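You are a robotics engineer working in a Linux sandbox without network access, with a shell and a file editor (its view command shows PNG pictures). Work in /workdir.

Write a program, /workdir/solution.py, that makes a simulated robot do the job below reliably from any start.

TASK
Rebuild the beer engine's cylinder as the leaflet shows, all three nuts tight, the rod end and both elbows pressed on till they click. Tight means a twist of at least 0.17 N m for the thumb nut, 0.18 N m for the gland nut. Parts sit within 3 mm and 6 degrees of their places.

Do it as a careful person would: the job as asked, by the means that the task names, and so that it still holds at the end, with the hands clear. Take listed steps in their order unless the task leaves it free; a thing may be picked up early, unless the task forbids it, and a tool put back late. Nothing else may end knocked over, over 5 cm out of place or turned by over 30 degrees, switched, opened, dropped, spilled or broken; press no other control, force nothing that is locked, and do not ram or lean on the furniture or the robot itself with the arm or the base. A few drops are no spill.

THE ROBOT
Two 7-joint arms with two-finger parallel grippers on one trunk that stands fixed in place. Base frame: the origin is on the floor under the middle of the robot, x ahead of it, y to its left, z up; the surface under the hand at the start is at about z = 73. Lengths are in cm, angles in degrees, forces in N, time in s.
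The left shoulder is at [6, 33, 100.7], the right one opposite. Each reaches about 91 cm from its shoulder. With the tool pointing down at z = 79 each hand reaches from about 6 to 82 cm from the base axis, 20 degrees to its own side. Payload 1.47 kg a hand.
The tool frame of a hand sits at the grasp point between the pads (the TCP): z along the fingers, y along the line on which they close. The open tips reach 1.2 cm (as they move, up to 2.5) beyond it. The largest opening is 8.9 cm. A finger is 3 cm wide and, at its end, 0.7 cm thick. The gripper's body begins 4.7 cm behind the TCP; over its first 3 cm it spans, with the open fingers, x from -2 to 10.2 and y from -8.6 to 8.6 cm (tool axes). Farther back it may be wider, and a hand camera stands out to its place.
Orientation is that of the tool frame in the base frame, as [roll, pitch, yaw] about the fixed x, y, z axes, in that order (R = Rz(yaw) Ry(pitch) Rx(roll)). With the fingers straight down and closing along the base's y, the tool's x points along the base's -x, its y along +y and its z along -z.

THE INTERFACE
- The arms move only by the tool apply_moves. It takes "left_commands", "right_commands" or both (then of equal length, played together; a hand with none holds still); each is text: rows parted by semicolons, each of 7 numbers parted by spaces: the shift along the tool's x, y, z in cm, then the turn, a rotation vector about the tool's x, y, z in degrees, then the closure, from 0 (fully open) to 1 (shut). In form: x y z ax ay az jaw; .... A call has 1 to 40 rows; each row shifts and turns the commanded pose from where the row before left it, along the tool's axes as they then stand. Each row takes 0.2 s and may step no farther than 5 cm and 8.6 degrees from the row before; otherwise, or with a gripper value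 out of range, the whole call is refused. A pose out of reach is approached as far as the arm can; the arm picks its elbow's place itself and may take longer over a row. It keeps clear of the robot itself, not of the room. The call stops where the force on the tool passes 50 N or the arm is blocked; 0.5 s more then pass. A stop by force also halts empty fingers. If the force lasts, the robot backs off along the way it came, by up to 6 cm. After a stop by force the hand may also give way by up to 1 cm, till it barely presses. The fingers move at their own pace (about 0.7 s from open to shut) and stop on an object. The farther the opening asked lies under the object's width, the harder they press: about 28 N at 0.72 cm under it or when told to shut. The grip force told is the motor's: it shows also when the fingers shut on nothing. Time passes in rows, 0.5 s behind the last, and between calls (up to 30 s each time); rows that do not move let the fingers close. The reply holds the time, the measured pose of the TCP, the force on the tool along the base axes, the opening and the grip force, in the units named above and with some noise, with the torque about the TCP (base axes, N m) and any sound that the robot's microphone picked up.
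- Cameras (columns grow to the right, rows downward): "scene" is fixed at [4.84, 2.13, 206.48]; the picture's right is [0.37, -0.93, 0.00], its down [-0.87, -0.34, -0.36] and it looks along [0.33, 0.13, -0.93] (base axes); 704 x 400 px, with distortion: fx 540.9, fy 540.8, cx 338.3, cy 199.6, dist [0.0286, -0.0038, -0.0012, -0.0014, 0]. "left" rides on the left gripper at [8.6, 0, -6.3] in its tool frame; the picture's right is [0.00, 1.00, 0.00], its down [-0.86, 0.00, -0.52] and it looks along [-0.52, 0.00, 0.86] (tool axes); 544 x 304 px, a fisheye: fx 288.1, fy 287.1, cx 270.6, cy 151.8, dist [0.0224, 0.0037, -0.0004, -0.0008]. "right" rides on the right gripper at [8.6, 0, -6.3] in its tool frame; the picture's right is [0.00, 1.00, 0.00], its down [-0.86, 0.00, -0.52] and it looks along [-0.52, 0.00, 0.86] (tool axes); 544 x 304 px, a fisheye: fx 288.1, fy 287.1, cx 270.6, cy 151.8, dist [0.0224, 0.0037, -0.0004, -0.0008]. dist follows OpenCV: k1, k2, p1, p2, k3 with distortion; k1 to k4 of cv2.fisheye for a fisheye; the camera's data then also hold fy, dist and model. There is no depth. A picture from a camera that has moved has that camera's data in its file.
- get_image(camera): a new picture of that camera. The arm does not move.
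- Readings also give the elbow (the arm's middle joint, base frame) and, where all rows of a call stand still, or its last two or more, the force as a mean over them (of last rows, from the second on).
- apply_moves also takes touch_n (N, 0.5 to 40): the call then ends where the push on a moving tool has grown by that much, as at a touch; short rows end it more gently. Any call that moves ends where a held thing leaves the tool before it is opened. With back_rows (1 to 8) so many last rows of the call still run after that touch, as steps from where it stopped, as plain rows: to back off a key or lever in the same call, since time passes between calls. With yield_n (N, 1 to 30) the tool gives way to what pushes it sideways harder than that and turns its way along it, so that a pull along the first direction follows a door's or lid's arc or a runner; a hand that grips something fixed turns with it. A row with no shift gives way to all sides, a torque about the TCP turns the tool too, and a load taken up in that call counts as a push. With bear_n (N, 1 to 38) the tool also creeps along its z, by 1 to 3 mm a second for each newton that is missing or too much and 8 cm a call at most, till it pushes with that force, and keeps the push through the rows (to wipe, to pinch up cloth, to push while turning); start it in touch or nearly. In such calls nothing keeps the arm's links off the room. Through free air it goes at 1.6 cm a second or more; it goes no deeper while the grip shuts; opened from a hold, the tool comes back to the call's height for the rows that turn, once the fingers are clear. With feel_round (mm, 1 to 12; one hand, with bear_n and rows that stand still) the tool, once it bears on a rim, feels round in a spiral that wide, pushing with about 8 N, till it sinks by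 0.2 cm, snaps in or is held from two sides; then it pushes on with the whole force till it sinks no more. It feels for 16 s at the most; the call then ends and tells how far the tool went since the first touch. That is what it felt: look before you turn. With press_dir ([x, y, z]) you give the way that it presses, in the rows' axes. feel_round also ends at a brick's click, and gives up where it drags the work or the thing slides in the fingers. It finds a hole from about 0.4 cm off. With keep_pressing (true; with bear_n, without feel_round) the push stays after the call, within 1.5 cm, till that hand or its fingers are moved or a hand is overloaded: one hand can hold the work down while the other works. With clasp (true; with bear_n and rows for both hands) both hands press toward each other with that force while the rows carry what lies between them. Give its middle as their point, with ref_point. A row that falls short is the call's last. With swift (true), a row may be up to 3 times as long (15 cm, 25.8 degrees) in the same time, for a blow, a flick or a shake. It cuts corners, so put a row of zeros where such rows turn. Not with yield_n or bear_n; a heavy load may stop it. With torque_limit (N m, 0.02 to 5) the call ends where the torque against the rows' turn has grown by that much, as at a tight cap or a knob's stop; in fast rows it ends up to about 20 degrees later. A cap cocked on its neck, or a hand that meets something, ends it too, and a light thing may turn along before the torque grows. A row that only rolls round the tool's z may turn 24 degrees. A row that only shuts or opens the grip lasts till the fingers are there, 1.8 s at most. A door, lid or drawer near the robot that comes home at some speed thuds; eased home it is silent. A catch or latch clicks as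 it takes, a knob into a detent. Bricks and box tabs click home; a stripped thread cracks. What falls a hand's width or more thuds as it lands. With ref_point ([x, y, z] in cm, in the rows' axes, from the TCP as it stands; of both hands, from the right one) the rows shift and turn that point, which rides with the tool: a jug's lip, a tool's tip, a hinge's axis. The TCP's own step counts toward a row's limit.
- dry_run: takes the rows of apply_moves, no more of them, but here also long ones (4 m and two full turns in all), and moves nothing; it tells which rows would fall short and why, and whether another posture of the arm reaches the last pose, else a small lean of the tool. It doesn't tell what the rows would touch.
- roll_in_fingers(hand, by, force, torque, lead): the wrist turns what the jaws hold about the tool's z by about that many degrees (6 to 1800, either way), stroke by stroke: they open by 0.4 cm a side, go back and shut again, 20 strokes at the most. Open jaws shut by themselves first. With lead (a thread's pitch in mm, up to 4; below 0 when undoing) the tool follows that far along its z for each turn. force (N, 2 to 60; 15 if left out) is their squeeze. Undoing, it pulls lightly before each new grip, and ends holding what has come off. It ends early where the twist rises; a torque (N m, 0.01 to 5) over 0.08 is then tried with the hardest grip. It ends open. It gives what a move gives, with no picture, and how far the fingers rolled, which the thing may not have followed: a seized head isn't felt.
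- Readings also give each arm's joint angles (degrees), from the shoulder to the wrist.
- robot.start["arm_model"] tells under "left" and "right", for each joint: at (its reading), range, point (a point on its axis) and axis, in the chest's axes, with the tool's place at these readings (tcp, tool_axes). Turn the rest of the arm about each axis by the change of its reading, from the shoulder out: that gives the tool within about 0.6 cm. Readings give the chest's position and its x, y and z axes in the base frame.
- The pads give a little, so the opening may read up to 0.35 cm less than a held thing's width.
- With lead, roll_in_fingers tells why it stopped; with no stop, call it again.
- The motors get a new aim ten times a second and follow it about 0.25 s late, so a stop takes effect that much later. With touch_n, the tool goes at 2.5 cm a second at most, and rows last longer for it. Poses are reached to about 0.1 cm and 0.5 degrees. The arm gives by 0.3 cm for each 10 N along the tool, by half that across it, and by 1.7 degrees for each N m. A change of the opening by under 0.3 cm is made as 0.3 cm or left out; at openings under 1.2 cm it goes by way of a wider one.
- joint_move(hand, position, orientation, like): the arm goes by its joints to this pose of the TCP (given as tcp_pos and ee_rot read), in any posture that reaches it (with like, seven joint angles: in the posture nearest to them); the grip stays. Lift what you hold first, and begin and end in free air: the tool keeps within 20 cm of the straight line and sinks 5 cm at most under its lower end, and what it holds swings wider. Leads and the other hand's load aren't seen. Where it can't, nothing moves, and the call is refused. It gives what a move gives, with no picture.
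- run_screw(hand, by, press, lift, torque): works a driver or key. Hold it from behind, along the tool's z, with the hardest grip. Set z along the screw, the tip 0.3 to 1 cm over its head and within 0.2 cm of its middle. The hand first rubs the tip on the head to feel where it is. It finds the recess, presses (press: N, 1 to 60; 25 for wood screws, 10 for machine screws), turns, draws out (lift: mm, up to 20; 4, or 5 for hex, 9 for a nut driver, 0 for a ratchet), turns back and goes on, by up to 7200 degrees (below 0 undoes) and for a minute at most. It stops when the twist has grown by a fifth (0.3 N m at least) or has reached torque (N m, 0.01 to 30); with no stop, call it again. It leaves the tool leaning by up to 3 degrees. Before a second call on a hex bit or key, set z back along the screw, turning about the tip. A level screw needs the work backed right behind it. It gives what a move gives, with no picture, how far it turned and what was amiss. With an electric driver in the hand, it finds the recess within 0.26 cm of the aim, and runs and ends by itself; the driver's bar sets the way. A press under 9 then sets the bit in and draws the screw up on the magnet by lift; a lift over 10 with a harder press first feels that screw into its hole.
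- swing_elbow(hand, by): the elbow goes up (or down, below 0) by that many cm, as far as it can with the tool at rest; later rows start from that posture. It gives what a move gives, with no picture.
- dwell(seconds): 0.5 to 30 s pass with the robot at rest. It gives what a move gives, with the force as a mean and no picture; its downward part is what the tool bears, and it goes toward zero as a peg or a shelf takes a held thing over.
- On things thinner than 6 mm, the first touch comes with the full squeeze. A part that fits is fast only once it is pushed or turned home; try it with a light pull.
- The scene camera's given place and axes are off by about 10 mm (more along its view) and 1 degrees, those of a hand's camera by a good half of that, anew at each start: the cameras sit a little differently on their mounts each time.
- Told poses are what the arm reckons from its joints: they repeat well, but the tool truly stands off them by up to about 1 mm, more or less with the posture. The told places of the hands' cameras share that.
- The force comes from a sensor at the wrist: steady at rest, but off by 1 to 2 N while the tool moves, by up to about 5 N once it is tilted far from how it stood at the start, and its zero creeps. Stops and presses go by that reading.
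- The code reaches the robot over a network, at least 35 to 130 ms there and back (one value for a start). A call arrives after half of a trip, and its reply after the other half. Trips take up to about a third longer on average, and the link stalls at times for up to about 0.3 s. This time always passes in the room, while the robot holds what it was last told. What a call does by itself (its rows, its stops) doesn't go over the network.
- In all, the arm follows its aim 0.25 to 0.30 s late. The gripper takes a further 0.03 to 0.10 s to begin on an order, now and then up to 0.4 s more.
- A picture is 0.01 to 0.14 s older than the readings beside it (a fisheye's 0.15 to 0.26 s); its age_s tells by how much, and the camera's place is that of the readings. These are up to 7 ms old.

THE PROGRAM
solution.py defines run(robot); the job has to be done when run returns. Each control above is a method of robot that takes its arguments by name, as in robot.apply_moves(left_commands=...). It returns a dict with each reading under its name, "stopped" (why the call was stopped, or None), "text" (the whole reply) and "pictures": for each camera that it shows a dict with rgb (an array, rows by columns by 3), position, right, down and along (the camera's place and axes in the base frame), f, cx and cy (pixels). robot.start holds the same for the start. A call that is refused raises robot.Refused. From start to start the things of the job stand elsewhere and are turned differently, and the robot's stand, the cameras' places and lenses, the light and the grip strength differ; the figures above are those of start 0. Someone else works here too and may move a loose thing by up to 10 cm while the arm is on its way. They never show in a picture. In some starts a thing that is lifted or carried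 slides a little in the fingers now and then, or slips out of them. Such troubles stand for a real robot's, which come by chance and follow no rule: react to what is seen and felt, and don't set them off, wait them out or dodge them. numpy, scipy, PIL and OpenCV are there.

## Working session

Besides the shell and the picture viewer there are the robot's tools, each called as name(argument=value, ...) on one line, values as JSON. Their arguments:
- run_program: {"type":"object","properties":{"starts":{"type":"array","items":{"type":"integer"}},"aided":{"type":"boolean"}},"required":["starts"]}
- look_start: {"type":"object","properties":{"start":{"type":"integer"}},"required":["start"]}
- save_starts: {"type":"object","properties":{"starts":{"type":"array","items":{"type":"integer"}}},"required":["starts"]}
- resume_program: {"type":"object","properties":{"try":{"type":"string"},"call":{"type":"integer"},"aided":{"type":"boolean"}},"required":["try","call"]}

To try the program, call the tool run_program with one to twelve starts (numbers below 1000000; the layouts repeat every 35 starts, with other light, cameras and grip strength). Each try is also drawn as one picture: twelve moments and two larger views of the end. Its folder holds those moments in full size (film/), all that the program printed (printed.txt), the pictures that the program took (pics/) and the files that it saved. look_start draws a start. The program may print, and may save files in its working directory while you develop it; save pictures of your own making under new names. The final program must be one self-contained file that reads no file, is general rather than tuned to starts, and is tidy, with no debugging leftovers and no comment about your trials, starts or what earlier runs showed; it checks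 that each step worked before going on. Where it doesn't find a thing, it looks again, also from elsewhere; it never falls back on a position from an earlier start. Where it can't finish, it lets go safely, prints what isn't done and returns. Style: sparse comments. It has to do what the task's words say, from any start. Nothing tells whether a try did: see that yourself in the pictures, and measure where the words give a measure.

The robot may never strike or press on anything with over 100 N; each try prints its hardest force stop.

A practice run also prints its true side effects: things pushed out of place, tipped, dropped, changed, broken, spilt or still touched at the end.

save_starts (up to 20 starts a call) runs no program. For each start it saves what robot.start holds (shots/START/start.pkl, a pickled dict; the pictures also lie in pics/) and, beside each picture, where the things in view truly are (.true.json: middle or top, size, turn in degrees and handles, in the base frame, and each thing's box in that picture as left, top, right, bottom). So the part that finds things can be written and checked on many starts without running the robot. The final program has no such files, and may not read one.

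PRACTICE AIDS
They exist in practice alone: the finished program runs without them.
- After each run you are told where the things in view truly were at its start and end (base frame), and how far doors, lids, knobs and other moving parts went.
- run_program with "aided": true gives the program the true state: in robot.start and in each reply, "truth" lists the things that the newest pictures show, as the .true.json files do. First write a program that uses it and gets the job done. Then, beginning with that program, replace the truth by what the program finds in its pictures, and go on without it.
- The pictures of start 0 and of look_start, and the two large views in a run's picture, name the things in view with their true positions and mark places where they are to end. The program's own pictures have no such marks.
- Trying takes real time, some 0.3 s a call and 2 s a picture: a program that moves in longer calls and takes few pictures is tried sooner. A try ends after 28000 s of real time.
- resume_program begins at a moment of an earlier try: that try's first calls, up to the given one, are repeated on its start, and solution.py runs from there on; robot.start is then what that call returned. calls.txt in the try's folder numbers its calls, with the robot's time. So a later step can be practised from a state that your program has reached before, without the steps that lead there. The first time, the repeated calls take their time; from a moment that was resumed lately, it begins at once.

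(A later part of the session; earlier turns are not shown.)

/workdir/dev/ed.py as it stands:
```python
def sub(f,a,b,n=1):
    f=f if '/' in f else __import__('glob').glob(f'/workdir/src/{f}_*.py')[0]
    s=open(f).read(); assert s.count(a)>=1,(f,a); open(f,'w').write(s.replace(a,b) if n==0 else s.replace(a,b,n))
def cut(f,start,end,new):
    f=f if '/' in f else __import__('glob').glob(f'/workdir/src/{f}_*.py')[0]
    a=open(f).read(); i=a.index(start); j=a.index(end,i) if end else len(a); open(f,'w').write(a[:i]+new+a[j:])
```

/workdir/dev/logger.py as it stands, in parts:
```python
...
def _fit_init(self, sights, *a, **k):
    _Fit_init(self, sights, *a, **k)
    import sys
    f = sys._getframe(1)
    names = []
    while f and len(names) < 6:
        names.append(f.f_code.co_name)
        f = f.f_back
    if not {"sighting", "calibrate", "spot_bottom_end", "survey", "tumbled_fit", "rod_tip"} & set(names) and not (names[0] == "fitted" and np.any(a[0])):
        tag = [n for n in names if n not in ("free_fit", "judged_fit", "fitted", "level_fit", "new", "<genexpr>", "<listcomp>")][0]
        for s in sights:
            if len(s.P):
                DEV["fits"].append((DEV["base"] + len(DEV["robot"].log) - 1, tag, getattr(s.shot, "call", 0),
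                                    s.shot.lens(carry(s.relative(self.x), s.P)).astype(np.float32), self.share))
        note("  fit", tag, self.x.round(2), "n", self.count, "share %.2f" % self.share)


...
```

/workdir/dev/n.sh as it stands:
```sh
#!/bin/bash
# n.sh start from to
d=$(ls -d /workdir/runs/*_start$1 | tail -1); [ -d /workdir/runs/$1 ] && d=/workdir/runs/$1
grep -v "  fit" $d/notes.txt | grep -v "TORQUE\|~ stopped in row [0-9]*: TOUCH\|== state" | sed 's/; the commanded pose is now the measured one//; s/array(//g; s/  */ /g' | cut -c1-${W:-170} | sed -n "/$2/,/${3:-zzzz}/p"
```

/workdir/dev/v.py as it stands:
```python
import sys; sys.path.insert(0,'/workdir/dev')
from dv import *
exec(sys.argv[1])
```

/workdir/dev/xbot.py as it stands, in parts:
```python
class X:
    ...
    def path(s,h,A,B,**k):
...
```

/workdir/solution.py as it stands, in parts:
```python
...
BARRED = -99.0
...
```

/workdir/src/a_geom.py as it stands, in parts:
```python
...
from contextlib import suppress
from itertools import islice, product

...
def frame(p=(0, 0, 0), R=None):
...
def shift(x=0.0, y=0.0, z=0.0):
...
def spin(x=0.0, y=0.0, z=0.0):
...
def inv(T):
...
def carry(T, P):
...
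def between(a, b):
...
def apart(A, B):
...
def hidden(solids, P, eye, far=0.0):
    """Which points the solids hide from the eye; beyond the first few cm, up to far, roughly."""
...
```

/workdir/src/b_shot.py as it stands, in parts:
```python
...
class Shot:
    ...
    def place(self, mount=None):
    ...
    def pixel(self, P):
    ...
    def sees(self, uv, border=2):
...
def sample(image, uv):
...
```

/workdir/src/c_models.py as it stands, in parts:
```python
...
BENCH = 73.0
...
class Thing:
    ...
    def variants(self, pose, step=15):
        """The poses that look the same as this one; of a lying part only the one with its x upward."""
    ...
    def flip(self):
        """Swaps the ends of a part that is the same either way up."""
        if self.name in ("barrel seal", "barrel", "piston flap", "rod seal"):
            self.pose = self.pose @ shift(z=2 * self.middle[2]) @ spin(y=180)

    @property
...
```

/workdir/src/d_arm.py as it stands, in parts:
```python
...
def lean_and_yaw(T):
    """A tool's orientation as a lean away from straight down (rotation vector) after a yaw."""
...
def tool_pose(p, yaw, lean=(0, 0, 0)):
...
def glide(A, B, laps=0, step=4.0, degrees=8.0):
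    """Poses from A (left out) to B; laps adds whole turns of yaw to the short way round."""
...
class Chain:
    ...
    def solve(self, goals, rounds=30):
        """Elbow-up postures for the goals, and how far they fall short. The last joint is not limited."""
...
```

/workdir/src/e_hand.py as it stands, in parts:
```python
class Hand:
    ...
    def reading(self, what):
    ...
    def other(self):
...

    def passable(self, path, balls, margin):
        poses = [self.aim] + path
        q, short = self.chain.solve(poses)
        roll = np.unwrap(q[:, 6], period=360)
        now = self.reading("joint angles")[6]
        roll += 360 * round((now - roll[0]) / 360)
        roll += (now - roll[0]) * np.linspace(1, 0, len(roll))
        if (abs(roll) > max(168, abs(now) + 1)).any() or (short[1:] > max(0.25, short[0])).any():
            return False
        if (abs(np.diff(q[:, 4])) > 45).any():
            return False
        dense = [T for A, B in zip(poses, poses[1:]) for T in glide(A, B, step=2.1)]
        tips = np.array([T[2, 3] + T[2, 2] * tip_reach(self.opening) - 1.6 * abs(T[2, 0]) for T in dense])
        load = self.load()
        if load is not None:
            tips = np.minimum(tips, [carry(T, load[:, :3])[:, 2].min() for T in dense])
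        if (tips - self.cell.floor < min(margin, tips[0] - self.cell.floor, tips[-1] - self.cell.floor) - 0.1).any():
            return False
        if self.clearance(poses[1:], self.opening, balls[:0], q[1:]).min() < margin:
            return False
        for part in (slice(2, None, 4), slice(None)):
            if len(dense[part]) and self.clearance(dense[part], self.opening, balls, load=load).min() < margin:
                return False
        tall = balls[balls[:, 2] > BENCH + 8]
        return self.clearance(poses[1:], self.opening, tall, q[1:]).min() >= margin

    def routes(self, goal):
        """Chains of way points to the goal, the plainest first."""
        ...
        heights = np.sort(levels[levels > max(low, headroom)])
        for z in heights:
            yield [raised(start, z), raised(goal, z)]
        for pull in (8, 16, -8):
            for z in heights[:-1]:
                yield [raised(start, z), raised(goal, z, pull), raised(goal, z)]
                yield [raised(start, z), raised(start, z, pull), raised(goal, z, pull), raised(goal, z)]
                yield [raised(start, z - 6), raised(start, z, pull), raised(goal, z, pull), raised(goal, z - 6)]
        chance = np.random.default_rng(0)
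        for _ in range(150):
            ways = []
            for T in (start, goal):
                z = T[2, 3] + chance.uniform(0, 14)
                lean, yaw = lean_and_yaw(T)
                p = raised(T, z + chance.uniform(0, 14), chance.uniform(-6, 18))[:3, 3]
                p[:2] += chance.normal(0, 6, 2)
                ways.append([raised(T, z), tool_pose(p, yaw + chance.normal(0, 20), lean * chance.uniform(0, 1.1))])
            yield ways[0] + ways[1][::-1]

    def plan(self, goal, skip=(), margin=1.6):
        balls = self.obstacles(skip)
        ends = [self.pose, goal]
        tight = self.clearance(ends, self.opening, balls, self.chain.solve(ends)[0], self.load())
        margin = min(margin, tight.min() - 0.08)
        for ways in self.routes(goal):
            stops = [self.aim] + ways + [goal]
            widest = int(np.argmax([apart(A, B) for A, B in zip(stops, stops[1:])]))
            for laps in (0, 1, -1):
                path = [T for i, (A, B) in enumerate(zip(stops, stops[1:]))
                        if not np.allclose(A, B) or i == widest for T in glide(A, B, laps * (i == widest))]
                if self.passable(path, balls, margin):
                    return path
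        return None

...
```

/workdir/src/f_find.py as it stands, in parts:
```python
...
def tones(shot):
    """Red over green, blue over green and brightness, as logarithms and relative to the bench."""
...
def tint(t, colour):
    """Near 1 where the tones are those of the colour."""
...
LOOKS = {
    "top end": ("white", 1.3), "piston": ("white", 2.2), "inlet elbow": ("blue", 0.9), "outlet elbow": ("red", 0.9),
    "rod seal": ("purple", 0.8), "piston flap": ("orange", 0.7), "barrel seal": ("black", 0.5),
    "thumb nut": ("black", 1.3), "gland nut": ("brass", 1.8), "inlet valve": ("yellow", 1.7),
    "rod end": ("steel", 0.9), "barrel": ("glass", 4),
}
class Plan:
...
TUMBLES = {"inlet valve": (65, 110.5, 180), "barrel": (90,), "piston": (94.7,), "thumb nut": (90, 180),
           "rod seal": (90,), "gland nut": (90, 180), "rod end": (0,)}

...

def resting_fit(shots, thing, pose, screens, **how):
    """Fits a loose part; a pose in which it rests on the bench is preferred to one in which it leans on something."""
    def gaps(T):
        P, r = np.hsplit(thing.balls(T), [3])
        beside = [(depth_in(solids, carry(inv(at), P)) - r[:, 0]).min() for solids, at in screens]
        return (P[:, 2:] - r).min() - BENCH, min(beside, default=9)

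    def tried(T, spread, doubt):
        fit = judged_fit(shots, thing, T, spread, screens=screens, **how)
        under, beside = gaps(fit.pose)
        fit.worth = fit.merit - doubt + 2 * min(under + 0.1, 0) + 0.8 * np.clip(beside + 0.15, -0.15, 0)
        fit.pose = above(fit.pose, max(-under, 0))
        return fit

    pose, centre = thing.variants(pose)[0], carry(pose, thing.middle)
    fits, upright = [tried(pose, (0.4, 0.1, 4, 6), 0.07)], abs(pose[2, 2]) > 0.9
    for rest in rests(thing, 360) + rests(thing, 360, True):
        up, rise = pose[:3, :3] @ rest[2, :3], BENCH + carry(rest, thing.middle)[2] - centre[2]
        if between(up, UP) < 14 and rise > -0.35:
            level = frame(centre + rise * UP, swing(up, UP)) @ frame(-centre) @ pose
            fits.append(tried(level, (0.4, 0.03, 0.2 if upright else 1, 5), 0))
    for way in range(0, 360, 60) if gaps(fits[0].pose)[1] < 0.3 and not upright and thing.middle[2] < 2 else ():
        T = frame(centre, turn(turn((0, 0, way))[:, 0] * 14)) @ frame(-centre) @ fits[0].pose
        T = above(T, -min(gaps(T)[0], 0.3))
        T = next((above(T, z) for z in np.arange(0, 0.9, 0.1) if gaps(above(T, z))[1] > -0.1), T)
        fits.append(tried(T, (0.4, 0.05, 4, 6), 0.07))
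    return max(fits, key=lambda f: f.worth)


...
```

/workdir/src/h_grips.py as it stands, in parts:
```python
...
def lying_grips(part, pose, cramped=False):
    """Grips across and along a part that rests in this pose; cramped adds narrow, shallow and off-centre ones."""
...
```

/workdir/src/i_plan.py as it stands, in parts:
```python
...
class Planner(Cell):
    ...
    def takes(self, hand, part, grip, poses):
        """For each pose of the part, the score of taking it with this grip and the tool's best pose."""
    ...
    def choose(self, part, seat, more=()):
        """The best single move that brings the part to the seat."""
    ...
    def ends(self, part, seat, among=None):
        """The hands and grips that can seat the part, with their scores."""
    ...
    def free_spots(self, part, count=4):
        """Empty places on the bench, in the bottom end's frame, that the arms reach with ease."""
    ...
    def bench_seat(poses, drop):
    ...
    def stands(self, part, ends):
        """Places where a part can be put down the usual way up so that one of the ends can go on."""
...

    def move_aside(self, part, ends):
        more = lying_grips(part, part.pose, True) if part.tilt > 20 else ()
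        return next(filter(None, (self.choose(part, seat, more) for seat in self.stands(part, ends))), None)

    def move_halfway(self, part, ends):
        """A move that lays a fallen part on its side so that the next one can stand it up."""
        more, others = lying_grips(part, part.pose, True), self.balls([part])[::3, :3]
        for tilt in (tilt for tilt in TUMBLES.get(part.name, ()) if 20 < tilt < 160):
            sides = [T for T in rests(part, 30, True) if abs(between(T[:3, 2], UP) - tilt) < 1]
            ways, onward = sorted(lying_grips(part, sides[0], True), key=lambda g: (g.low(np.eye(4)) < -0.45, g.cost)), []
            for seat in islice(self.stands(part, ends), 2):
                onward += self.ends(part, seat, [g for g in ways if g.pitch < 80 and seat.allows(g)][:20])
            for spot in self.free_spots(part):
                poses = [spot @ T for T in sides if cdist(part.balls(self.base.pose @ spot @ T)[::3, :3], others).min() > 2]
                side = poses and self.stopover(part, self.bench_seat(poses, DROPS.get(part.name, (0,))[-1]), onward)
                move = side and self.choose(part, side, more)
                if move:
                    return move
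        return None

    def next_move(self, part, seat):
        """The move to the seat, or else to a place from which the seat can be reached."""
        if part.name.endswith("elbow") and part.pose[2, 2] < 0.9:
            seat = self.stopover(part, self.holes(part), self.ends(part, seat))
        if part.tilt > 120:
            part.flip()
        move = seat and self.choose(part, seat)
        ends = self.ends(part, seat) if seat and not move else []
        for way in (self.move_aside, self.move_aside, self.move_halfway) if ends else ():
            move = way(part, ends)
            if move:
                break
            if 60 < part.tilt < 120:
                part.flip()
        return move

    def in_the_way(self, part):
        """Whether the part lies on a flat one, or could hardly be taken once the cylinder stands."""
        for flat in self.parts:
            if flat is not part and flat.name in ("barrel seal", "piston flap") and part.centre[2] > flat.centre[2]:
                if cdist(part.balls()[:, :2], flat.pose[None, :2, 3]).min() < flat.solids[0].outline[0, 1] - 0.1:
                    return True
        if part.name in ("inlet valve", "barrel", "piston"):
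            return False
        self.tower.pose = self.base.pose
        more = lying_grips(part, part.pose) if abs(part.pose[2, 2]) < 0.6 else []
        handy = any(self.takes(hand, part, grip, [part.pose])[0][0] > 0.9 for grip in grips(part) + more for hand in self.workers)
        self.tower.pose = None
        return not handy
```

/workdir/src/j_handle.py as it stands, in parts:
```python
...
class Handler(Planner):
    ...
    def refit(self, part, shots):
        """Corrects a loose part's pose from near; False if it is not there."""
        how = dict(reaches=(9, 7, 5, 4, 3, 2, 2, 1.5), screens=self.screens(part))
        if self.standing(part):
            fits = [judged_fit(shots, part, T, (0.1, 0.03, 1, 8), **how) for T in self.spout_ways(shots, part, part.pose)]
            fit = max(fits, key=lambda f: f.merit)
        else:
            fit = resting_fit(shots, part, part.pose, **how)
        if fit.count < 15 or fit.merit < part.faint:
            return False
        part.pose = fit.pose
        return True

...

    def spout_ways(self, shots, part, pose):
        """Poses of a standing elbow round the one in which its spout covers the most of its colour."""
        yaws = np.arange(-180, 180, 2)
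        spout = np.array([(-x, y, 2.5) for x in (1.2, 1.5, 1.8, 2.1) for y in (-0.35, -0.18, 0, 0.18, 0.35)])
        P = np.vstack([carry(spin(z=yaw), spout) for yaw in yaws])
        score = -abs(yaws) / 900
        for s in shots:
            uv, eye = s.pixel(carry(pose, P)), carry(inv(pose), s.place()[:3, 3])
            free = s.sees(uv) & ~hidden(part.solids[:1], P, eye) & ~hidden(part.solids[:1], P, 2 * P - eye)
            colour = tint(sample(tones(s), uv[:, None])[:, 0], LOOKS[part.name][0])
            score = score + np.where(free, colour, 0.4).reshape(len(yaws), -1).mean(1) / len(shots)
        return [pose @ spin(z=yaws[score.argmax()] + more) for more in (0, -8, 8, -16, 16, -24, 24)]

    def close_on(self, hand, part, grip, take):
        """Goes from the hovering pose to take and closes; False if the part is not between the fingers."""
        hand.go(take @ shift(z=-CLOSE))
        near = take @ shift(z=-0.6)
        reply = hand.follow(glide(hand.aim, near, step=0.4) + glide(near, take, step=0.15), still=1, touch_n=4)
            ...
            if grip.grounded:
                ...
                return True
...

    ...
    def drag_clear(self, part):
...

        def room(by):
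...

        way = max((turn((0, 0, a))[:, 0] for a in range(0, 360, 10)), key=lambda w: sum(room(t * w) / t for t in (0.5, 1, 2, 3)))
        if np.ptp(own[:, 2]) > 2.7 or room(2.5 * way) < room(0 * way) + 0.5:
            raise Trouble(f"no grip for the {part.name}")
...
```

```bash
cd /workdir && python3 - <<'EOF'
import sys; sys.path.insert(0,'dev')
from ed import *
sub('e','''    def passable(self, path, balls, margin):
        poses = [self.aim] + path
        q, short = self.chain.solve(poses)
        roll = np.unwrap(q[:, 6], period=360)
        now = self.reading("joint angles")[6]
''','''    def passable(self, poses, balls, margin):
        q, short = self.chain.solve(poses)
        roll = np.unwrap(q[:, 6], period=360)
        now = self.reading("joint angles")[6] if poses[0] is self.aim else roll[0]
''')
cut('e','''        chance = np.random.default_rng(0)
        for _ in range(150):''','''    def plan(self''','''
    def detours(self, goal, balls, margin):
        """Chains of way points from random trees that climb out of tight places at both ends."""
        chance, trees = self.cell.chance, ([[self.aim]], [[goal]])

        def highest(tree):
            return max(tree, key=lambda branch: min(branch[-1][2, 3], BENCH + 36) - len(branch) + chance.normal(0, 4))

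        for n in range(700):
            branch = highest(trees[n % 2])
            p, (lean, yaw) = branch[-1][:3, 3], lean_and_yaw(branch[-1])
            stride = chance.uniform(0.2, 1)
            T = tool_pose(p + stride * chance.normal((0, 0, 7), 5), yaw + stride * chance.normal(0, 20),
                          (1 - 0.2 * stride) * lean + stride * chance.normal(0, (14, 14, 0)))
            if self.passable(branch[-1:] + glide(branch[-1], T), balls, margin):
                trees[n % 2].append(branch + [T])
                ways = (branch + [T] + highest(trees[1 - n % 2])[::-1])[1:-1]
                yield ways[::-1] if n % 2 else ways

''')
sub('e','''        for ways in self.routes(goal):''','''        for ways in chain(self.routes(goal), self.detours(goal, balls, margin)):''')
sub('e','''if self.passable(path, balls, margin):''','''if self.passable([self.aim] + path, balls, margin):''')
sub('a','from itertools import islice, product','from itertools import chain, islice, product')
EOF
python3 dev/v.py "
c,shots=cell_of(6,'01'); c.reply=c.log[58][2]; h=c.hands[0]; p=part_of(c,'outlet elbow')
for x in c.hands: x.aim=x.pose
h.grip=inv(pose_of(c.log[57][2],'left'))@p.pose; h.held=p; p.pose=None
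g=Grip(3.29,UP); g.pose=inv(h.grip); h.way=g; B=inv(c.base.pose)
for spot in c.free_spots(p):
    seat=Seat([spot@T for T in rests(p,30)]); s,end=c.seats(h,p,g,seat)
    if s<-40: continue
    goal=above(h.base@end@g.pose,1.7); t=time.time(); path=h.plan(goal)
    print(goal[:3,3],path and len(path),time.time()-t)
    if path: print([(carry(B,T[:3,3]).round().tolist(),round(between(T[:3,2],-UP))) for T in path[::3]])
"
```

```text
[ 46.28  -14.667  77.329] 32 5.026487350463867
[([8.0, 0.0, 7.0], 2), ([8.0, 1.0, 15.0], 13), ([4.0, 1.0, 23.0], 26), ([-2.0, -9.0, 27.0], 26), ([-8.0, -18.0, 31.0], 27), ([-14.0, -27.0, 34.0], 28), ([-20.0, -33.0, 34.0], 29), ([-23.0, -33.0, 27.0], 29), ([-19.0, -36.0, 19.0], 16), ([-19.0, -37.0, 9.0], 10), ([-20.0, -29.0, 6.0], 1)]
[58.645 30.027 77.329] 27 4.796464204788208
[([8.0, 0.0, 7.0], 4), ([13.0, 6.0, 12.0], 13), ([5.0, 9.0, 20.0], 3), ([-2.0, 13.0, 28.0], 18), ([-6.0, 17.0, 31.0], 26), ([-9.0, 19.0, 24.0], 12), ([-11.0, 16.0, 18.0], 11), ([-11.0, 15.0, 9.0], 14), ([-7.0, 17.0, 6.0], 8)]
[58.658 42.027 77.329] 28 4.58344292640686
[([9.0, -1.0, 9.0], 3), ([11.0, -1.0, 15.0], 12), ([5.0, 7.0, 20.0], 14), ([-2.0, 16.0, 25.0], 17), ([-8.0, 24.0, 30.0], 20), ([-12.0, 32.0, 31.0], 18), ([-11.0, 36.0, 23.0], 7), ([-12.0, 35.0, 15.0], 7), ([-12.0, 35.0, 10.0], 2), ([-7.0, 30.0, 4.0], 2)]
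[50.531 56.41  77.329] 40 4.788242340087891
[([9.0, 2.0, 8.0], 4), ([9.0, 3.0, 15.0], 20), ([10.0, 6.0, 21.0], 27), ([12.0, 6.0, 26.0], 25), ([10.0, 10.0, 31.0], 17), ([4.0, 20.0, 28.0], 13), ([-2.0, 29.0, 26.0], 9), ([-9.0, 39.0, 23.0], 6), ([-14.0, 45.0, 20.0], 6), ([-17.0, 45.0, 15.0], 12), ([-17.0, 45.0, 12.0], 11), ([-17.0, 45.0, 10.0], 15), ([-17.0, 45.0, 7.0], 12), ([-15.0, 44.0, 4.0], 2)]
```

```bash
cd /workdir && dev/n.sh 630 "# inlet" "# outlet" | cut -c1-160 | head -32; python3 dev/v.py "show_fits(630,676,705,tags=('resting_fit',),sc=260)"
```

```text
[618] # inlet_elbow
[618] move inlet elbow right p55 w3.3 s4.8 via [-20. -0. 1.1]
[631] close True 3.31 23.3 err [-0.11 0.05 -0.01] tilt 90/90
[634] hold err [-0.05 -0.07 0.11] tilt 1/0
[639] lower 0.42 [ 0.27 -0.41 0.59] err [-0.02 0.03 0.15] tilt 0/0
[641] move inlet elbow right p-34 w1.8 s1.7 
[651] close True 1.79 24.5 err [-0.02 -0.03 0. ] tilt 1/0
[653] ~ stopped in row 6: the held thing left the tool
[653] !! inlet_elbow: the inlet elbow has left the fingers
[660] seated inlet elbow (-11.7,-2.3,-0.4-3.2 y-144 t90) saw None merit 0.09 n 173
[669] sought [('inlet elbow', [-11.9, -2.4, 0.7]), 90, '(-11.7,-2.3,-0.4-3.2 y-144 t90)')] merit 0.47 n 194
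[669] move inlet elbow left p90 w3.3 s7.8 via [ -7.6 -19.3 0.9]
[679] close True 3.27 23.4 err [0.01 0.11 0.71] tilt 90/90
[682] hold err [0.06 0.15 0.71] tilt 90/90
[685] lower -0.04 [-0.89 0.87 3.65] err [0.06 0.06 0.71] tilt 90/90
[687] move inlet elbow right p55 w3.3 s5.0 via [-20. -0. 1.1]
[700] ~ stopped in row 1: the held thing left the tool
[702] close False 4.41 0.0 
[702] move inlet elbow right p55 w3.3 s5.0 via [-20. -0. 1.1]
[712] close False 4.41 0.1 
[712] move inlet elbow right p55 w3.3 s5.0 via [-20. -0. 1.1]
[722] close False 4.41 0.0 
[722] move inlet elbow right p55 w3.3 s5.0 via [-20. -0. 1.1]
[732] close False 4.41 0.0 
[732] move inlet elbow right p55 w3.3 s5.0 via [-20. -0. 1.1]
[742] close False 4.41 0.1 
[742] move inlet elbow right p55 w3.3 s5.0 via [-20. -0. 1.1]
[752] close False 4.41 0.1 
[752] move inlet elbow right p55 w3.3 s5.0 via [-20. -0. 1.1]
[762] close False 4.41 0.0 
[762] move inlet elbow right p55 w3.3 s5.0 via [-20. -0. 1.1]
[774] sought [('inlet elbow', [ -7.1, -22.9, 0.7]), 90, '(-6.9,-22.4,-0.2-3.4 y-113 t90)')] merit 0.65 n 190
```

View /tmp/m.png

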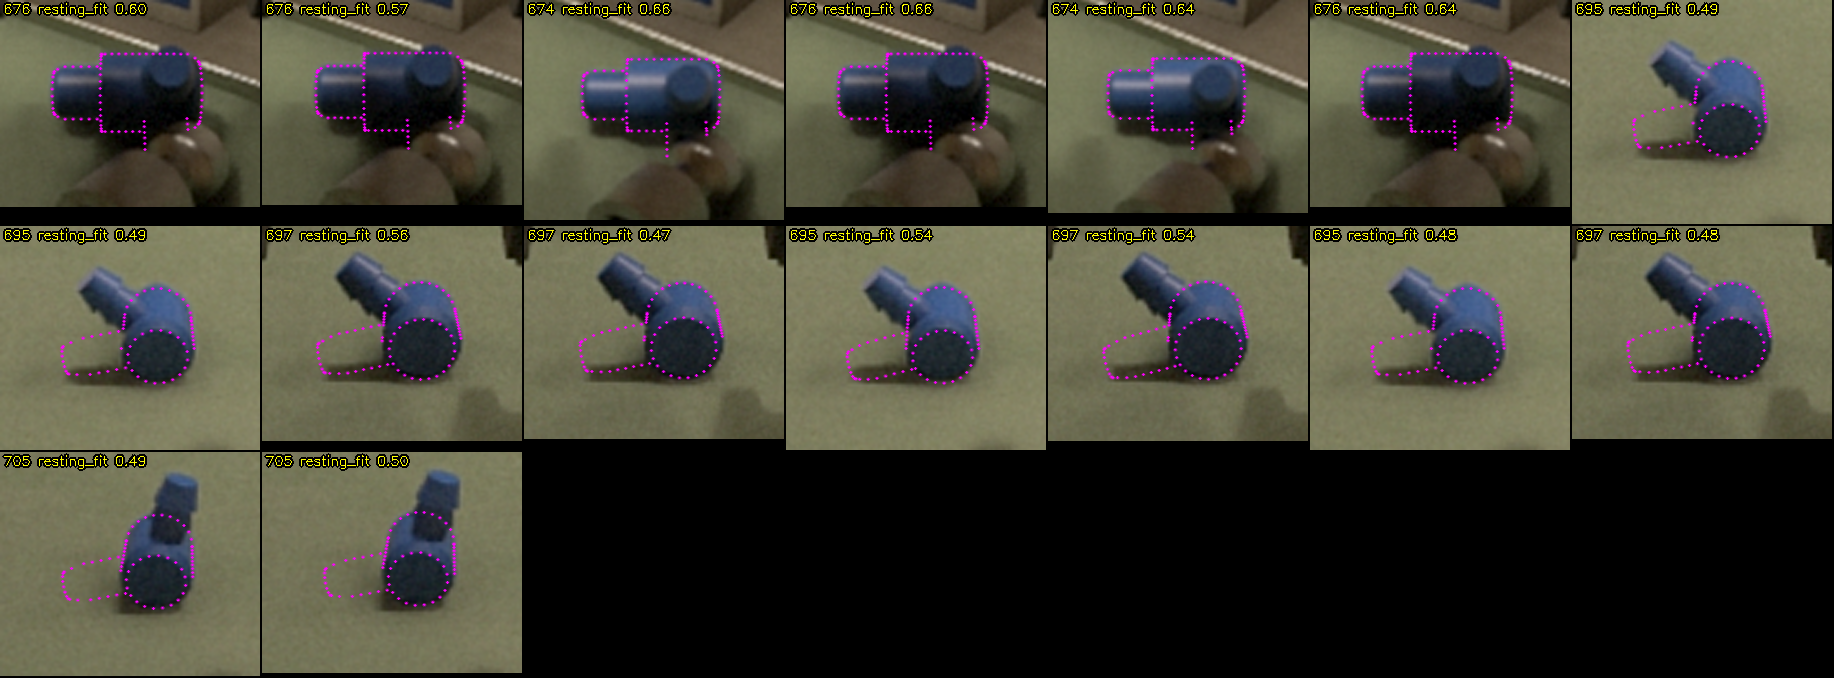

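```bash
cd /workdir && python3 - <<'EOF'
import sys; sys.path.insert(0,'dev')
from ed import *
cut('j','    def spout_ways(','    def close_on(','')
sub('j','self.spout_ways(','spout_ways(',0)
sub('f','def resting_fit(','''def spout_ways(shots, part, pose):
    """Turns of an elbow about its stem, round the one in which its spout covers the most of its colour."""
    yaws = np.arange(-180, 180, 2)
    spout = np.array([(-x, y, 2.5) for x in (1.2, 1.5, 1.8, 2.1) for y in (-0.35, -0.18, 0, 0.18, 0.35)])
    P = np.vstack([carry(spin(z=yaw), spout) for yaw in yaws])
    score = -abs(yaws) / 900 - (carry(pose, P)[:, 2].reshape(len(yaws), -1).mean(1) < BENCH + 0.2)
    for s in shots:
        uv, eye = s.pixel(carry(pose, P)), carry(inv(pose), s.place()[:3, 3])
        free = s.sees(uv) & ~hidden(part.solids[:1], P, eye) & ~hidden(part.solids[:1], P, 2 * P - eye)
        colour = tint(sample(tones(s), uv[:, None])[:, 0], LOOKS[part.name][0])
        score = score + np.where(free, colour, 0.4).reshape(len(yaws), -1).mean(1) / len(shots)
    return [pose @ spin(z=yaws[score.argmax()] + more) for more in (0, -8, 8, -16, 16, -24, 24)]


def resting_fit(''')
sub('f','''    pose, centre = thing.variants(pose)[0], carry(pose, thing.middle)
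    fits, upright = [tried(pose, (0.4, 0.1, 4, 6), 0.07)], abs(pose[2, 2]) > 0.9
''','''    pose, upright = thing.variants(pose)[0], abs(pose[2, 2]) > 0.9
    fits = [tried(pose, (0.4, 0.1, 4, 6), 0.07)]
    for T in spout_ways(shots, thing, fits[0].pose)[:5] if thing.name.endswith("elbow") else ():
        rolled = between(T[:3, 0], fits[0].pose[:3, 0]) > 15 and tried(T, (0.4, 0.1, 6, 6), 0.07)
        if rolled and rolled.worth > fits[0].worth + 0.03:
            fits, pose = [rolled], rolled.pose
    centre = carry(pose, thing.middle)
''')
sub('f','''"rod end": (0,)}''','''"rod end": (0,), "inlet elbow": (-90,), "outlet elbow": (-90,)}''')
sub('/workdir/dev/logger.py','''"fitted", "level_fit",''','''"fitted", "tried", "level_fit",''')
EOF
python3 dev/v.py "
c,shots=cell_of(630,'14'); p=part_of(c,'inlet elbow'); ims=[]
for lo,hi in ((661,669),(766,774)):
    v=[s for n,s in shots.items() if lo<=n<=hi]; t=[t for t in v[-1].truth if 'inlet elbow' in t['name']][0]; t0=time.time()
    c.identify([p],v,np.array(t['centre']),True); print([s.call for s in v],p.centre,t['centre'],p.pose[2,:3],time.time()-t0); ims+=draw_on(v,p,sc=240)
    t0=time.time(); m=c.next_move(p,c.elbow_seat(INLET_X,SEAT)); print(m and (m.hand.name,between(m.take[:3,2],-UP),m.grip.width,m.grip.pitch,m.score,m.end[:3,3]),time.time()-t0)
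tile(ims)
"
```

```text
[665, 667, 669] [44.071  9.701 74.432] [44.1, 9.7, 74.4] [-0.706  0.707  0.035] 5.702143669128418
None 41.916815519332886
[770, 772, 774] [ 48.933 -10.337  74.596] [48.9, -10.4, 74.6] [-0.973  0.229  0.007] 4.198285818099976
('right', 21.87876565198524, 1.78, 72, np.float64(4.1222041729173), array([-19.978,  -0.01 ,   1.126])) 1.7280936241149902
```

View /tmp/m.png

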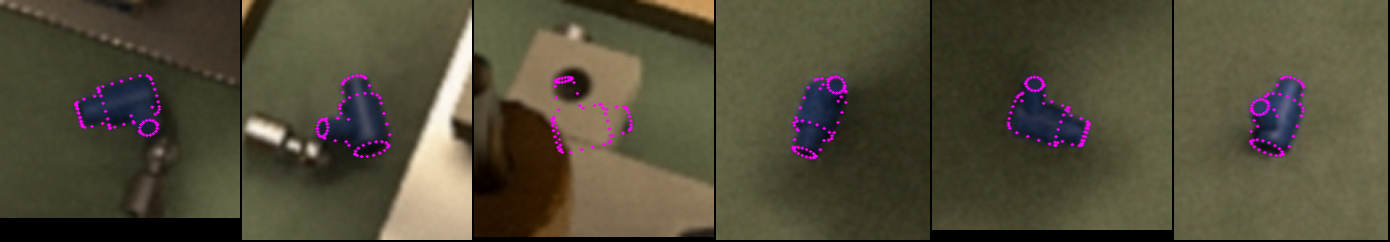

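```bash
cd /workdir && python3 - <<'EOF'
import sys; sys.path.insert(0,'dev')
from ed import *
cut('i','    def move_aside(','    def move_halfway(','''    def other_grips(self, part):
        """The grips of a lying part that a hand can apply where it lies."""
        return [grip for grip in (lying_grips(part, part.pose, True) if part.tilt > 20 else ())
                if any(self.takes(hand, part, grip, [part.pose])[0][0] > BARRED / 2 for hand in self.workers)]

    def first_move(self, part, seats):
        more = self.other_grips(part)
        return next(filter(None, (self.choose(part, seat, more) for seat in seats)), None)

    def move_aside(self, part, ends):
        return self.first_move(part, self.stands(part, ends))

    def move_out(self, part):
        """A move that takes a part to an open place just as it lies."""
        balls = part.balls()
        rest = frame(-np.r_[part.centre[:2], (balls[:, 2] - balls[:, 3]).min()]) @ part.pose
        spots = [spot for spot in self.free_spots(part) if apart(self.base.pose @ spot, frame(part.centre)) > 6]
        return self.first_move(part, (self.bench_seat([spot @ spin(z=yaw) @ rest for yaw in range(0, 360, 30)], 0.1) for spot in spots))

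''')
sub('i','''        more, others = lying_grips(part, part.pose, True), self.balls([part])[::3, :3]
        for tilt in (tilt for tilt in TUMBLES.get(part.name, ()) if 20 < tilt < 160):
''','''        for tilt in (tilt for tilt in TUMBLES.get(part.name, ()) if 20 < tilt < 160):
            more, others = self.other_grips(part), self.balls([part])[::3, :3]
''')
cut('i','''        move = seat and self.choose(part, seat)
''','''    def in_the_way''','''        move = seat and self.choose(part, seat)
        if move or not seat:
            return move
        ends = self.ends(part, seat)
        move = self.move_aside(part, ends)
        if not move and 60 < part.tilt < 120 and part.flip():
            move = self.move_aside(part, ends)
        return move or self.move_halfway(part, ends) or self.move_out(part)

''')
sub('c','''        """Swaps the ends of a part that is the same either way up."""
        if self.name in ("barrel seal", "barrel", "piston flap", "rod seal"):
            self.pose = self.pose @ shift(z=2 * self.middle[2]) @ spin(y=180)
''','''        """Swaps the ends of a part that is the same either way up; False for any other."""
        even = self.name in ("barrel seal", "barrel", "piston flap", "rod seal")
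        if even:
            self.pose = self.pose @ shift(z=2 * self.middle[2]) @ spin(y=180)
        return even
''')
sub('j','''        if np.ptp(own[:, 2]) > 2.7 or room(2.5 * way) < room(0 * way) + 0.5:''','''        if np.ptp(own[:, 2]) > (3.4 if part.tilt > 45 else 2.7) or room(2.5 * way) < min(room(0 * way) + 0.5, 2):''')
EOF
python3 dev/v.py "
c,shots=cell_of(630,'14'); p=part_of(c,'inlet elbow'); ims=[]
for lo,hi in ((661,669),):
    v=[s for n,s in shots.items() if lo<=n<=hi]; t=[t for t in v[-1].truth if 'inlet elbow' in t['name']][0]; t0=time.time()
    c.identify([p],v,np.array(t['centre']),True)
    for _ in range(4):
      t0=time.time(); m=c.next_move(p,c.elbow_seat(INLET_X,SEAT)); print(m and (m.hand.name,between(m.take[:3,2],-UP),m.grip.width,m.grip.pitch,m.score,m.end[:3,3],m.end[2,:3]),time.time()-t0)
      p.pose=c.base.pose@m.end
"; dev/n.sh 3 "# lower" | cut -c1-150 | head -20;  python3 dev/v.py "truths(3,'barrel seal',106,135); calls(3,117,130,'left')" | cut -c1-170
```

```text
('left', 25.000000000245752, np.float64(3.331084890218871), 88.16116554587924, np.float64(2.8488005774471157), array([ -6.348, -21.673,   0.848]), array([-0.706,  0.707,  0.035])) 29.17476201057434
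('left', 55.000000000080256, np.float64(3.3310848902188708), 88.83637372090166, np.float64(8.067097818712101), array([ -7.789, -20.191,   0.855]), array([0.208, 0.978, 0.   ])) 20.90294647216797
('right', 28.06557251764076, 3.29, 62, np.float64(5.016501578558012), array([-19.978,  -0.01 ,   1.126]), array([0., 0., 1.])) 2.4711334705352783
('right', 38.00000000014667, 1.78, -38, np.float64(1.7030407138996315), array([-5.82,  0.  ,  2.03]), array([0., 0., 1.])) 0.7805831432342529
[106] # lower_seal
[106] move barrel seal left p0 w0.9 s3.8 
[119] close True 0.89 27.6 err [-0.02 0.09 0.08] tilt 0/0
[121] ~ heard: thud | stopped in row 12: the held thing left the tool
[121] !! lower_seal: the barrel seal has left the fingers
[128] seated barrel seal (-12.7,33.1,0.0-0.7 y81 t0) saw None merit 0.14 n 457
[174] !! lower_seal: not found: barrel seal
[212] !! lower_seal: not found: barrel seal
[250] !! lower_seal: not found: barrel seal
[290] !! lower_seal: not found: barrel seal
[330] !! lower_seal: not found: barrel seal
[330] !! NOT DONE lower_seal
[333] !! real 532 cpu 50
106 apply_moves [([47.5, 8.5, 73.3], -67.0, 0), ([38.1, 25.1, 73.3], 81.0, 0)]
119 apply_moves [([47.4, 8.6, 73.4], -66.0, 0), ([38.1, 25.1, 73.3], 81.0, 0)]
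120 apply_moves [([47.4, 8.6, 76.4], -66.0, 0), ([38.1, 25.1, 73.3], 81.0, 0)]
121 apply_moves [([53.1, 34.8, 76.0], 57.0, 87), ([38.1, 25.1, 73.3], 81.0, 0)]
122 apply_moves [([80.4, 64.5, 73.9], -148.0, 170), ([38.1, 25.1, 73.3], 81.0, 0)]
123 apply_moves [([80.4, 64.5, 73.8], -148.0, 170), ([38.1, 25.1, 73.3], 81.0, 0)]
117 apply 2  [46.21  6.37 79.32] [179.8  -0.1 -29.8] op 2.07 0.0 F [-0.1, 0.3, -0.3] M [-0.04, -0.01, 0.0] 
118 apply 14 {'touch_n': 4} [46.21  6.4  75.67] [179.8  -0.1 -29.8] op 2.07 0.0 F [0.0, 0.1, -0.1] M [-0.02, 0.0, 0.01] 
119 apply 1  [46.18  6.38 75.68] [-179.9    0.   -29.8] op 0.89 27.6 F [-0.2, 0.0, -0.1] M [0.0, -0.04, 0.01] 
120 apply 7  [46.16  6.4  78.68] [-179.9    0.   -29.8] op 0.89 27.7 F [-0.2, 0.1, -0.5] M [-0.01, -0.03, 0.0] 
121 apply 21  [47.51 -3.12 99.02] [-179.8    0.1  -69.2] op 0.0 23.1 F [0.2, 0.0, 0.0] M [0.0, 0.04, 0.0] STOP
122 apply 3  [47.49 -3.11 99.02] [-179.8    0.1  -69.1] op 0.0 22.4 F [0.0, 0.2, -0.1] M [-0.03, 0.01, 0.01] 
123 apply 1  [47.49 -3.11 99.01] [-179.8    0.1  -69.1] op 2.07 0.1 F [0.0, 0.1, -0.1] M [-0.01, 0.01, 0.01] 
124 apply 5 {'touch_n': 10} [ 47.51  -3.1  102.05] [-179.8    0.1  -69.1] op 2.07 0.1 F [0.1, 0.3, -0.1] M [-0.04, 0.02, 0.0] 
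125 apply 8  [50.78 -8.23 84.73] [-180.    -0.1  -89.1] op 2.07 0.1 F [-0.4, 0.1, -0.3] M [-0.02, -0.05, 0.01] 
126 pic left
127 apply 20  [46.81 -7.41 83.73] [-179.7  -29.8   -9.4] op 2.07 0.0 F [-0.4, 0.6, -0.9] M [-0.09, -0.11, -0.03] 
128 pic left
129 apply 20  [ 30.03  42.99 109.93] [179.9   0.  -70.1] op 2.07 0.2 F [-0.1, 0.4, -0.1] M [-0.05, -0.01, 0.01] 
130 joint 1 {'hand': 'left', 'position': [30.03, 42.99, 109.93], 'orientation': [179.9, 0.0, -70.1], 'like': [-22.521249812459285, -41.71529106037809, 0.0, 130.3776039708
```

```bash
cd /workdir && dev/n.sh 9 "# survey" | cut -c1-150 | head; python3 dev/v.py "show_pics(9,lo=0,hi=48,f=0.58)"
```

```text
[0] # survey
[46] # clear_the_way
[81] !! clear_the_way: not found: piston, barrel seal, barrel seal, inlet valve
[115] !! clear_the_way: not found: barrel seal, barrel seal, inlet valve
[147] !! clear_the_way: not found: barrel seal, barrel seal
[177] !! clear_the_way: not found: barrel seal, barrel seal
[211] !! clear_the_way: not found: barrel seal, barrel seal
[247] !! clear_the_way: not found: barrel seal, barrel seal
[247] !! NOT DONE clear_the_way
[248] !! real 475 cpu 66
```

View /tmp/m.png

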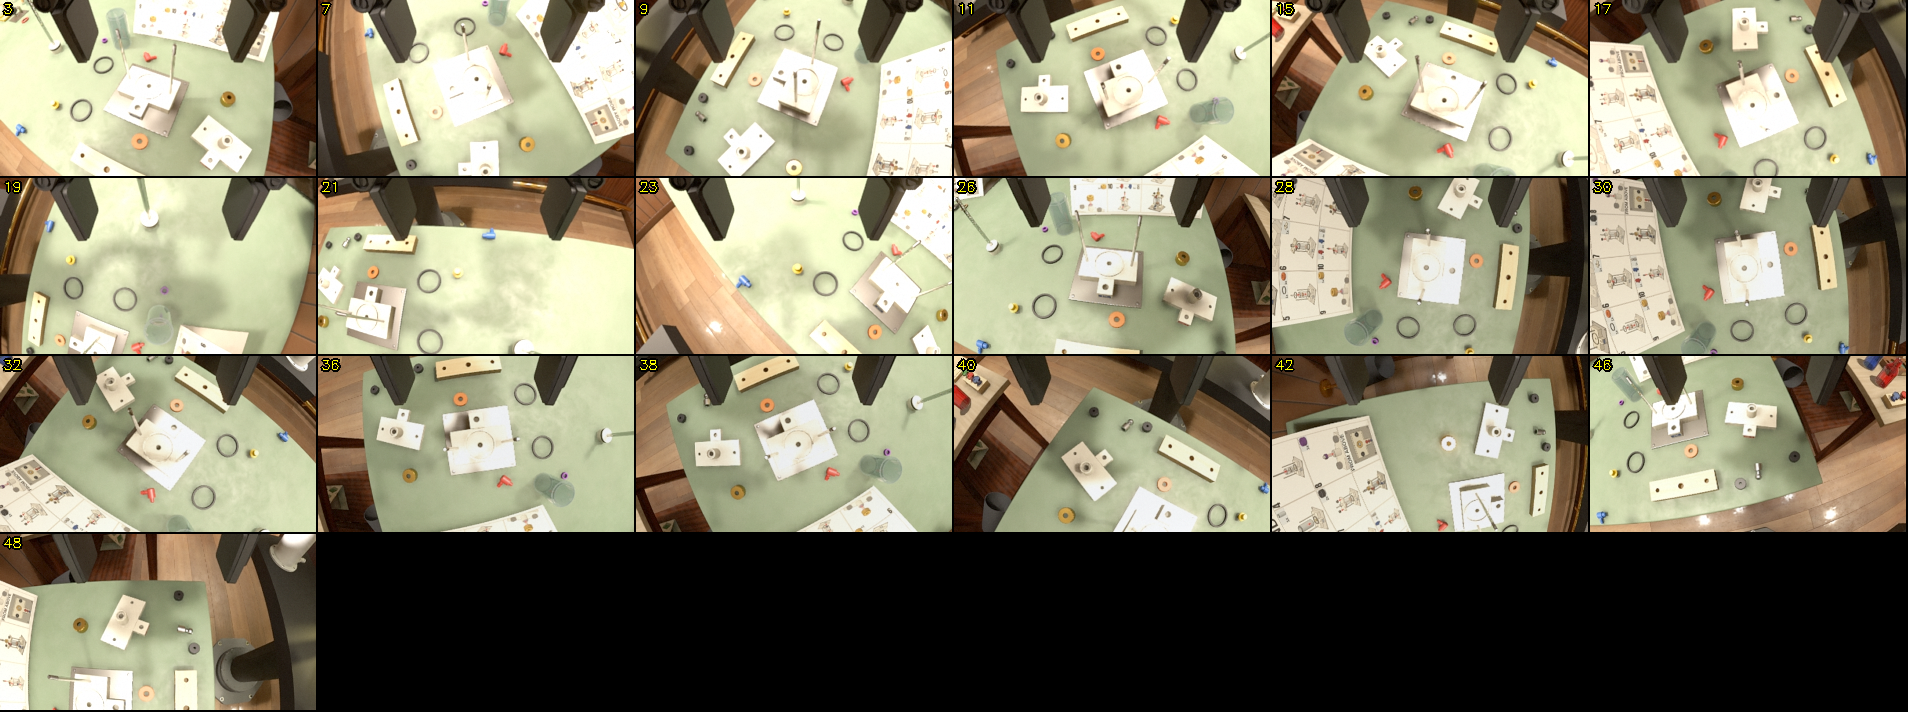

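```bash
cd /workdir && python3 dev/v.py "
c,shots=cell_of(9,'01'); v=[s for n,s in shots.items() if n<=46]
ims=[]
def g(a): return cv2.cvtColor((255*np.clip(a,0,1)).astype(np.uint8)[::-1,::-1],cv2.COLOR_GRAY2BGR)
ims=[g(c.top*1.0)]+[g(c.plan.blend(v,col,h,90)[0]) for col,h in (('bench',0),('black',0.5),('yellow',1.7),('white',2.2))]
tile(ims,1520,labels=['top','bench','black','yellow','white']); print([h.glare for h in c.hands])
for s in v: print(s.call,s.cam,np.mean(s.rgb[...,1]>250).round(2),end='; ')
"
```

```text
[np.float64(0.24536841369742723), np.float64(0.0)]
3 left 0.3; 7 left 0.29; 9 left 0.22; 11 left 0.13; 15 left 0.16; 17 left 0.17; 19 left 0.1; 21 left 0.24; 23 left 0.32; 26 right 0.0; 28 right 0.0; 30 right 0.0; 32 right 0.0; 36 right 0.0; 38 right 0.0; 40 right 0.0; 42 right 0.0; 46 right 0.05; 
```

View /tmp/m.png

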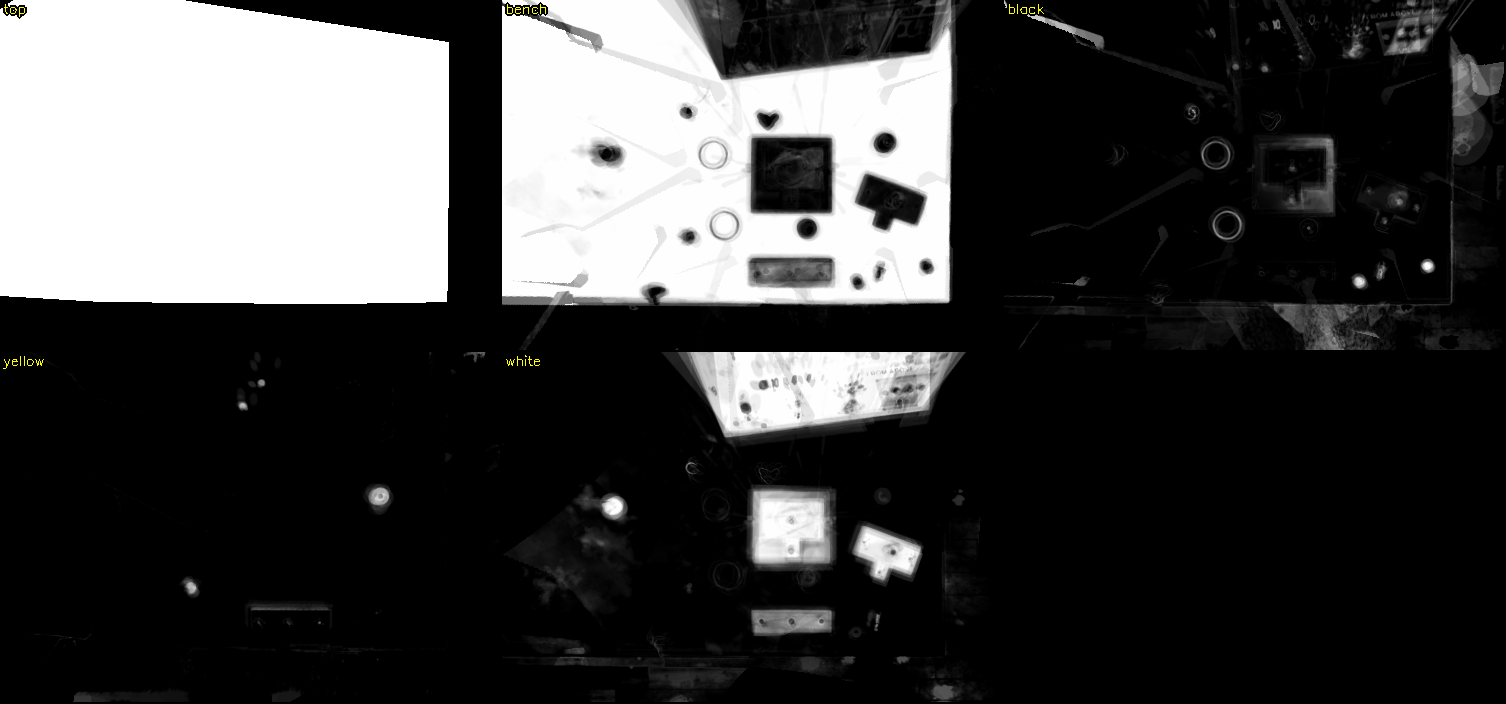

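```bash
cd /workdir && python3 dev/v.py "
c,shots=cell_of(9,'01'); v=[s for n,s in shots.items() if n<=46]
for h in c.hands: print(h.mount,h.base[:3,3],heading(h.base[:3,0]))
ims=[]
for s in v[:9]:
    ims.append(draw([Sight(s,sol,lambda x,s=s,T=T: inv(s.place())@c.hands[0].base@T) for sol,T in ((BOTTOM_END,np.eye(4)),(BLOCK,shift(BLOCK_X)))],0,370,10))
tile(ims)
L=[s for s in log_shots(load_log(9)[:47]) if s.cam=='left']
c.find_bottom_end(); print(c.base.pose[:3,3],heading(c.base.pose[:3,0]))
for s in L:
    f=level_fit([s], BOTTOM_END, c.base.pose, (2, 2, 1, 3), (14, 12, 10, 8, 7, 6, 5, 4, 3, 2, 2, 1.5)); print(s.call,f.x,f.count,round(f.share,2))
f=calibrate(L,c.base.pose); print(f.x,f.share,np.round(f.shares,2))
"
```

```text
[-0.069 -0.06  -0.004 -0.054  0.47   0.509] [65.046 11.317 73.013] -0.22389243204297607
[-0.329 -0.265  0.008  0.156 -0.044 -0.155] [65.771 12.031 73.02 ] 0.07258779180209406
[65.091  9.053 73.   ] 1.1389555886897402
3 [ 0.136  0.386 -0.346 -1.21 ] 663 0.31
7 [ 0.641  0.306  0.051 -0.826] 588 0.22
9 [ 1.456  0.834 -0.19  -1.944] 613 0.26
11 [-1.028  0.361 -1.289  0.203] 563 0.14
15 [ 1.372  0.432 -0.107 -0.122] 585 0.21
17 [ 0.643 -0.839 -0.067 -1.03 ] 567 0.18
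19 [ 0.218 -0.612 -0.03  -0.564] 211 0.25
21 [-0.575  0.363 -0.318 -1.196] 432 0.18
23 [ 0.229  2.182  0.312 -0.564] 561 0.56
[-0.07  -0.061 -0.003 -0.057  0.471  0.508 -0.044  2.265  0.013 -1.365] 0.24974796175956726 [0.51 0.14 0.23 0.11 0.11 0.09 0.18 0.06 0.59 0.73 0.14 0.48 0.01 0.24 0.24 0.17 0.05 0.61 0.35 0.31 0.24 0.24 0.38 0.35 0.25 0.39 0.22]
```

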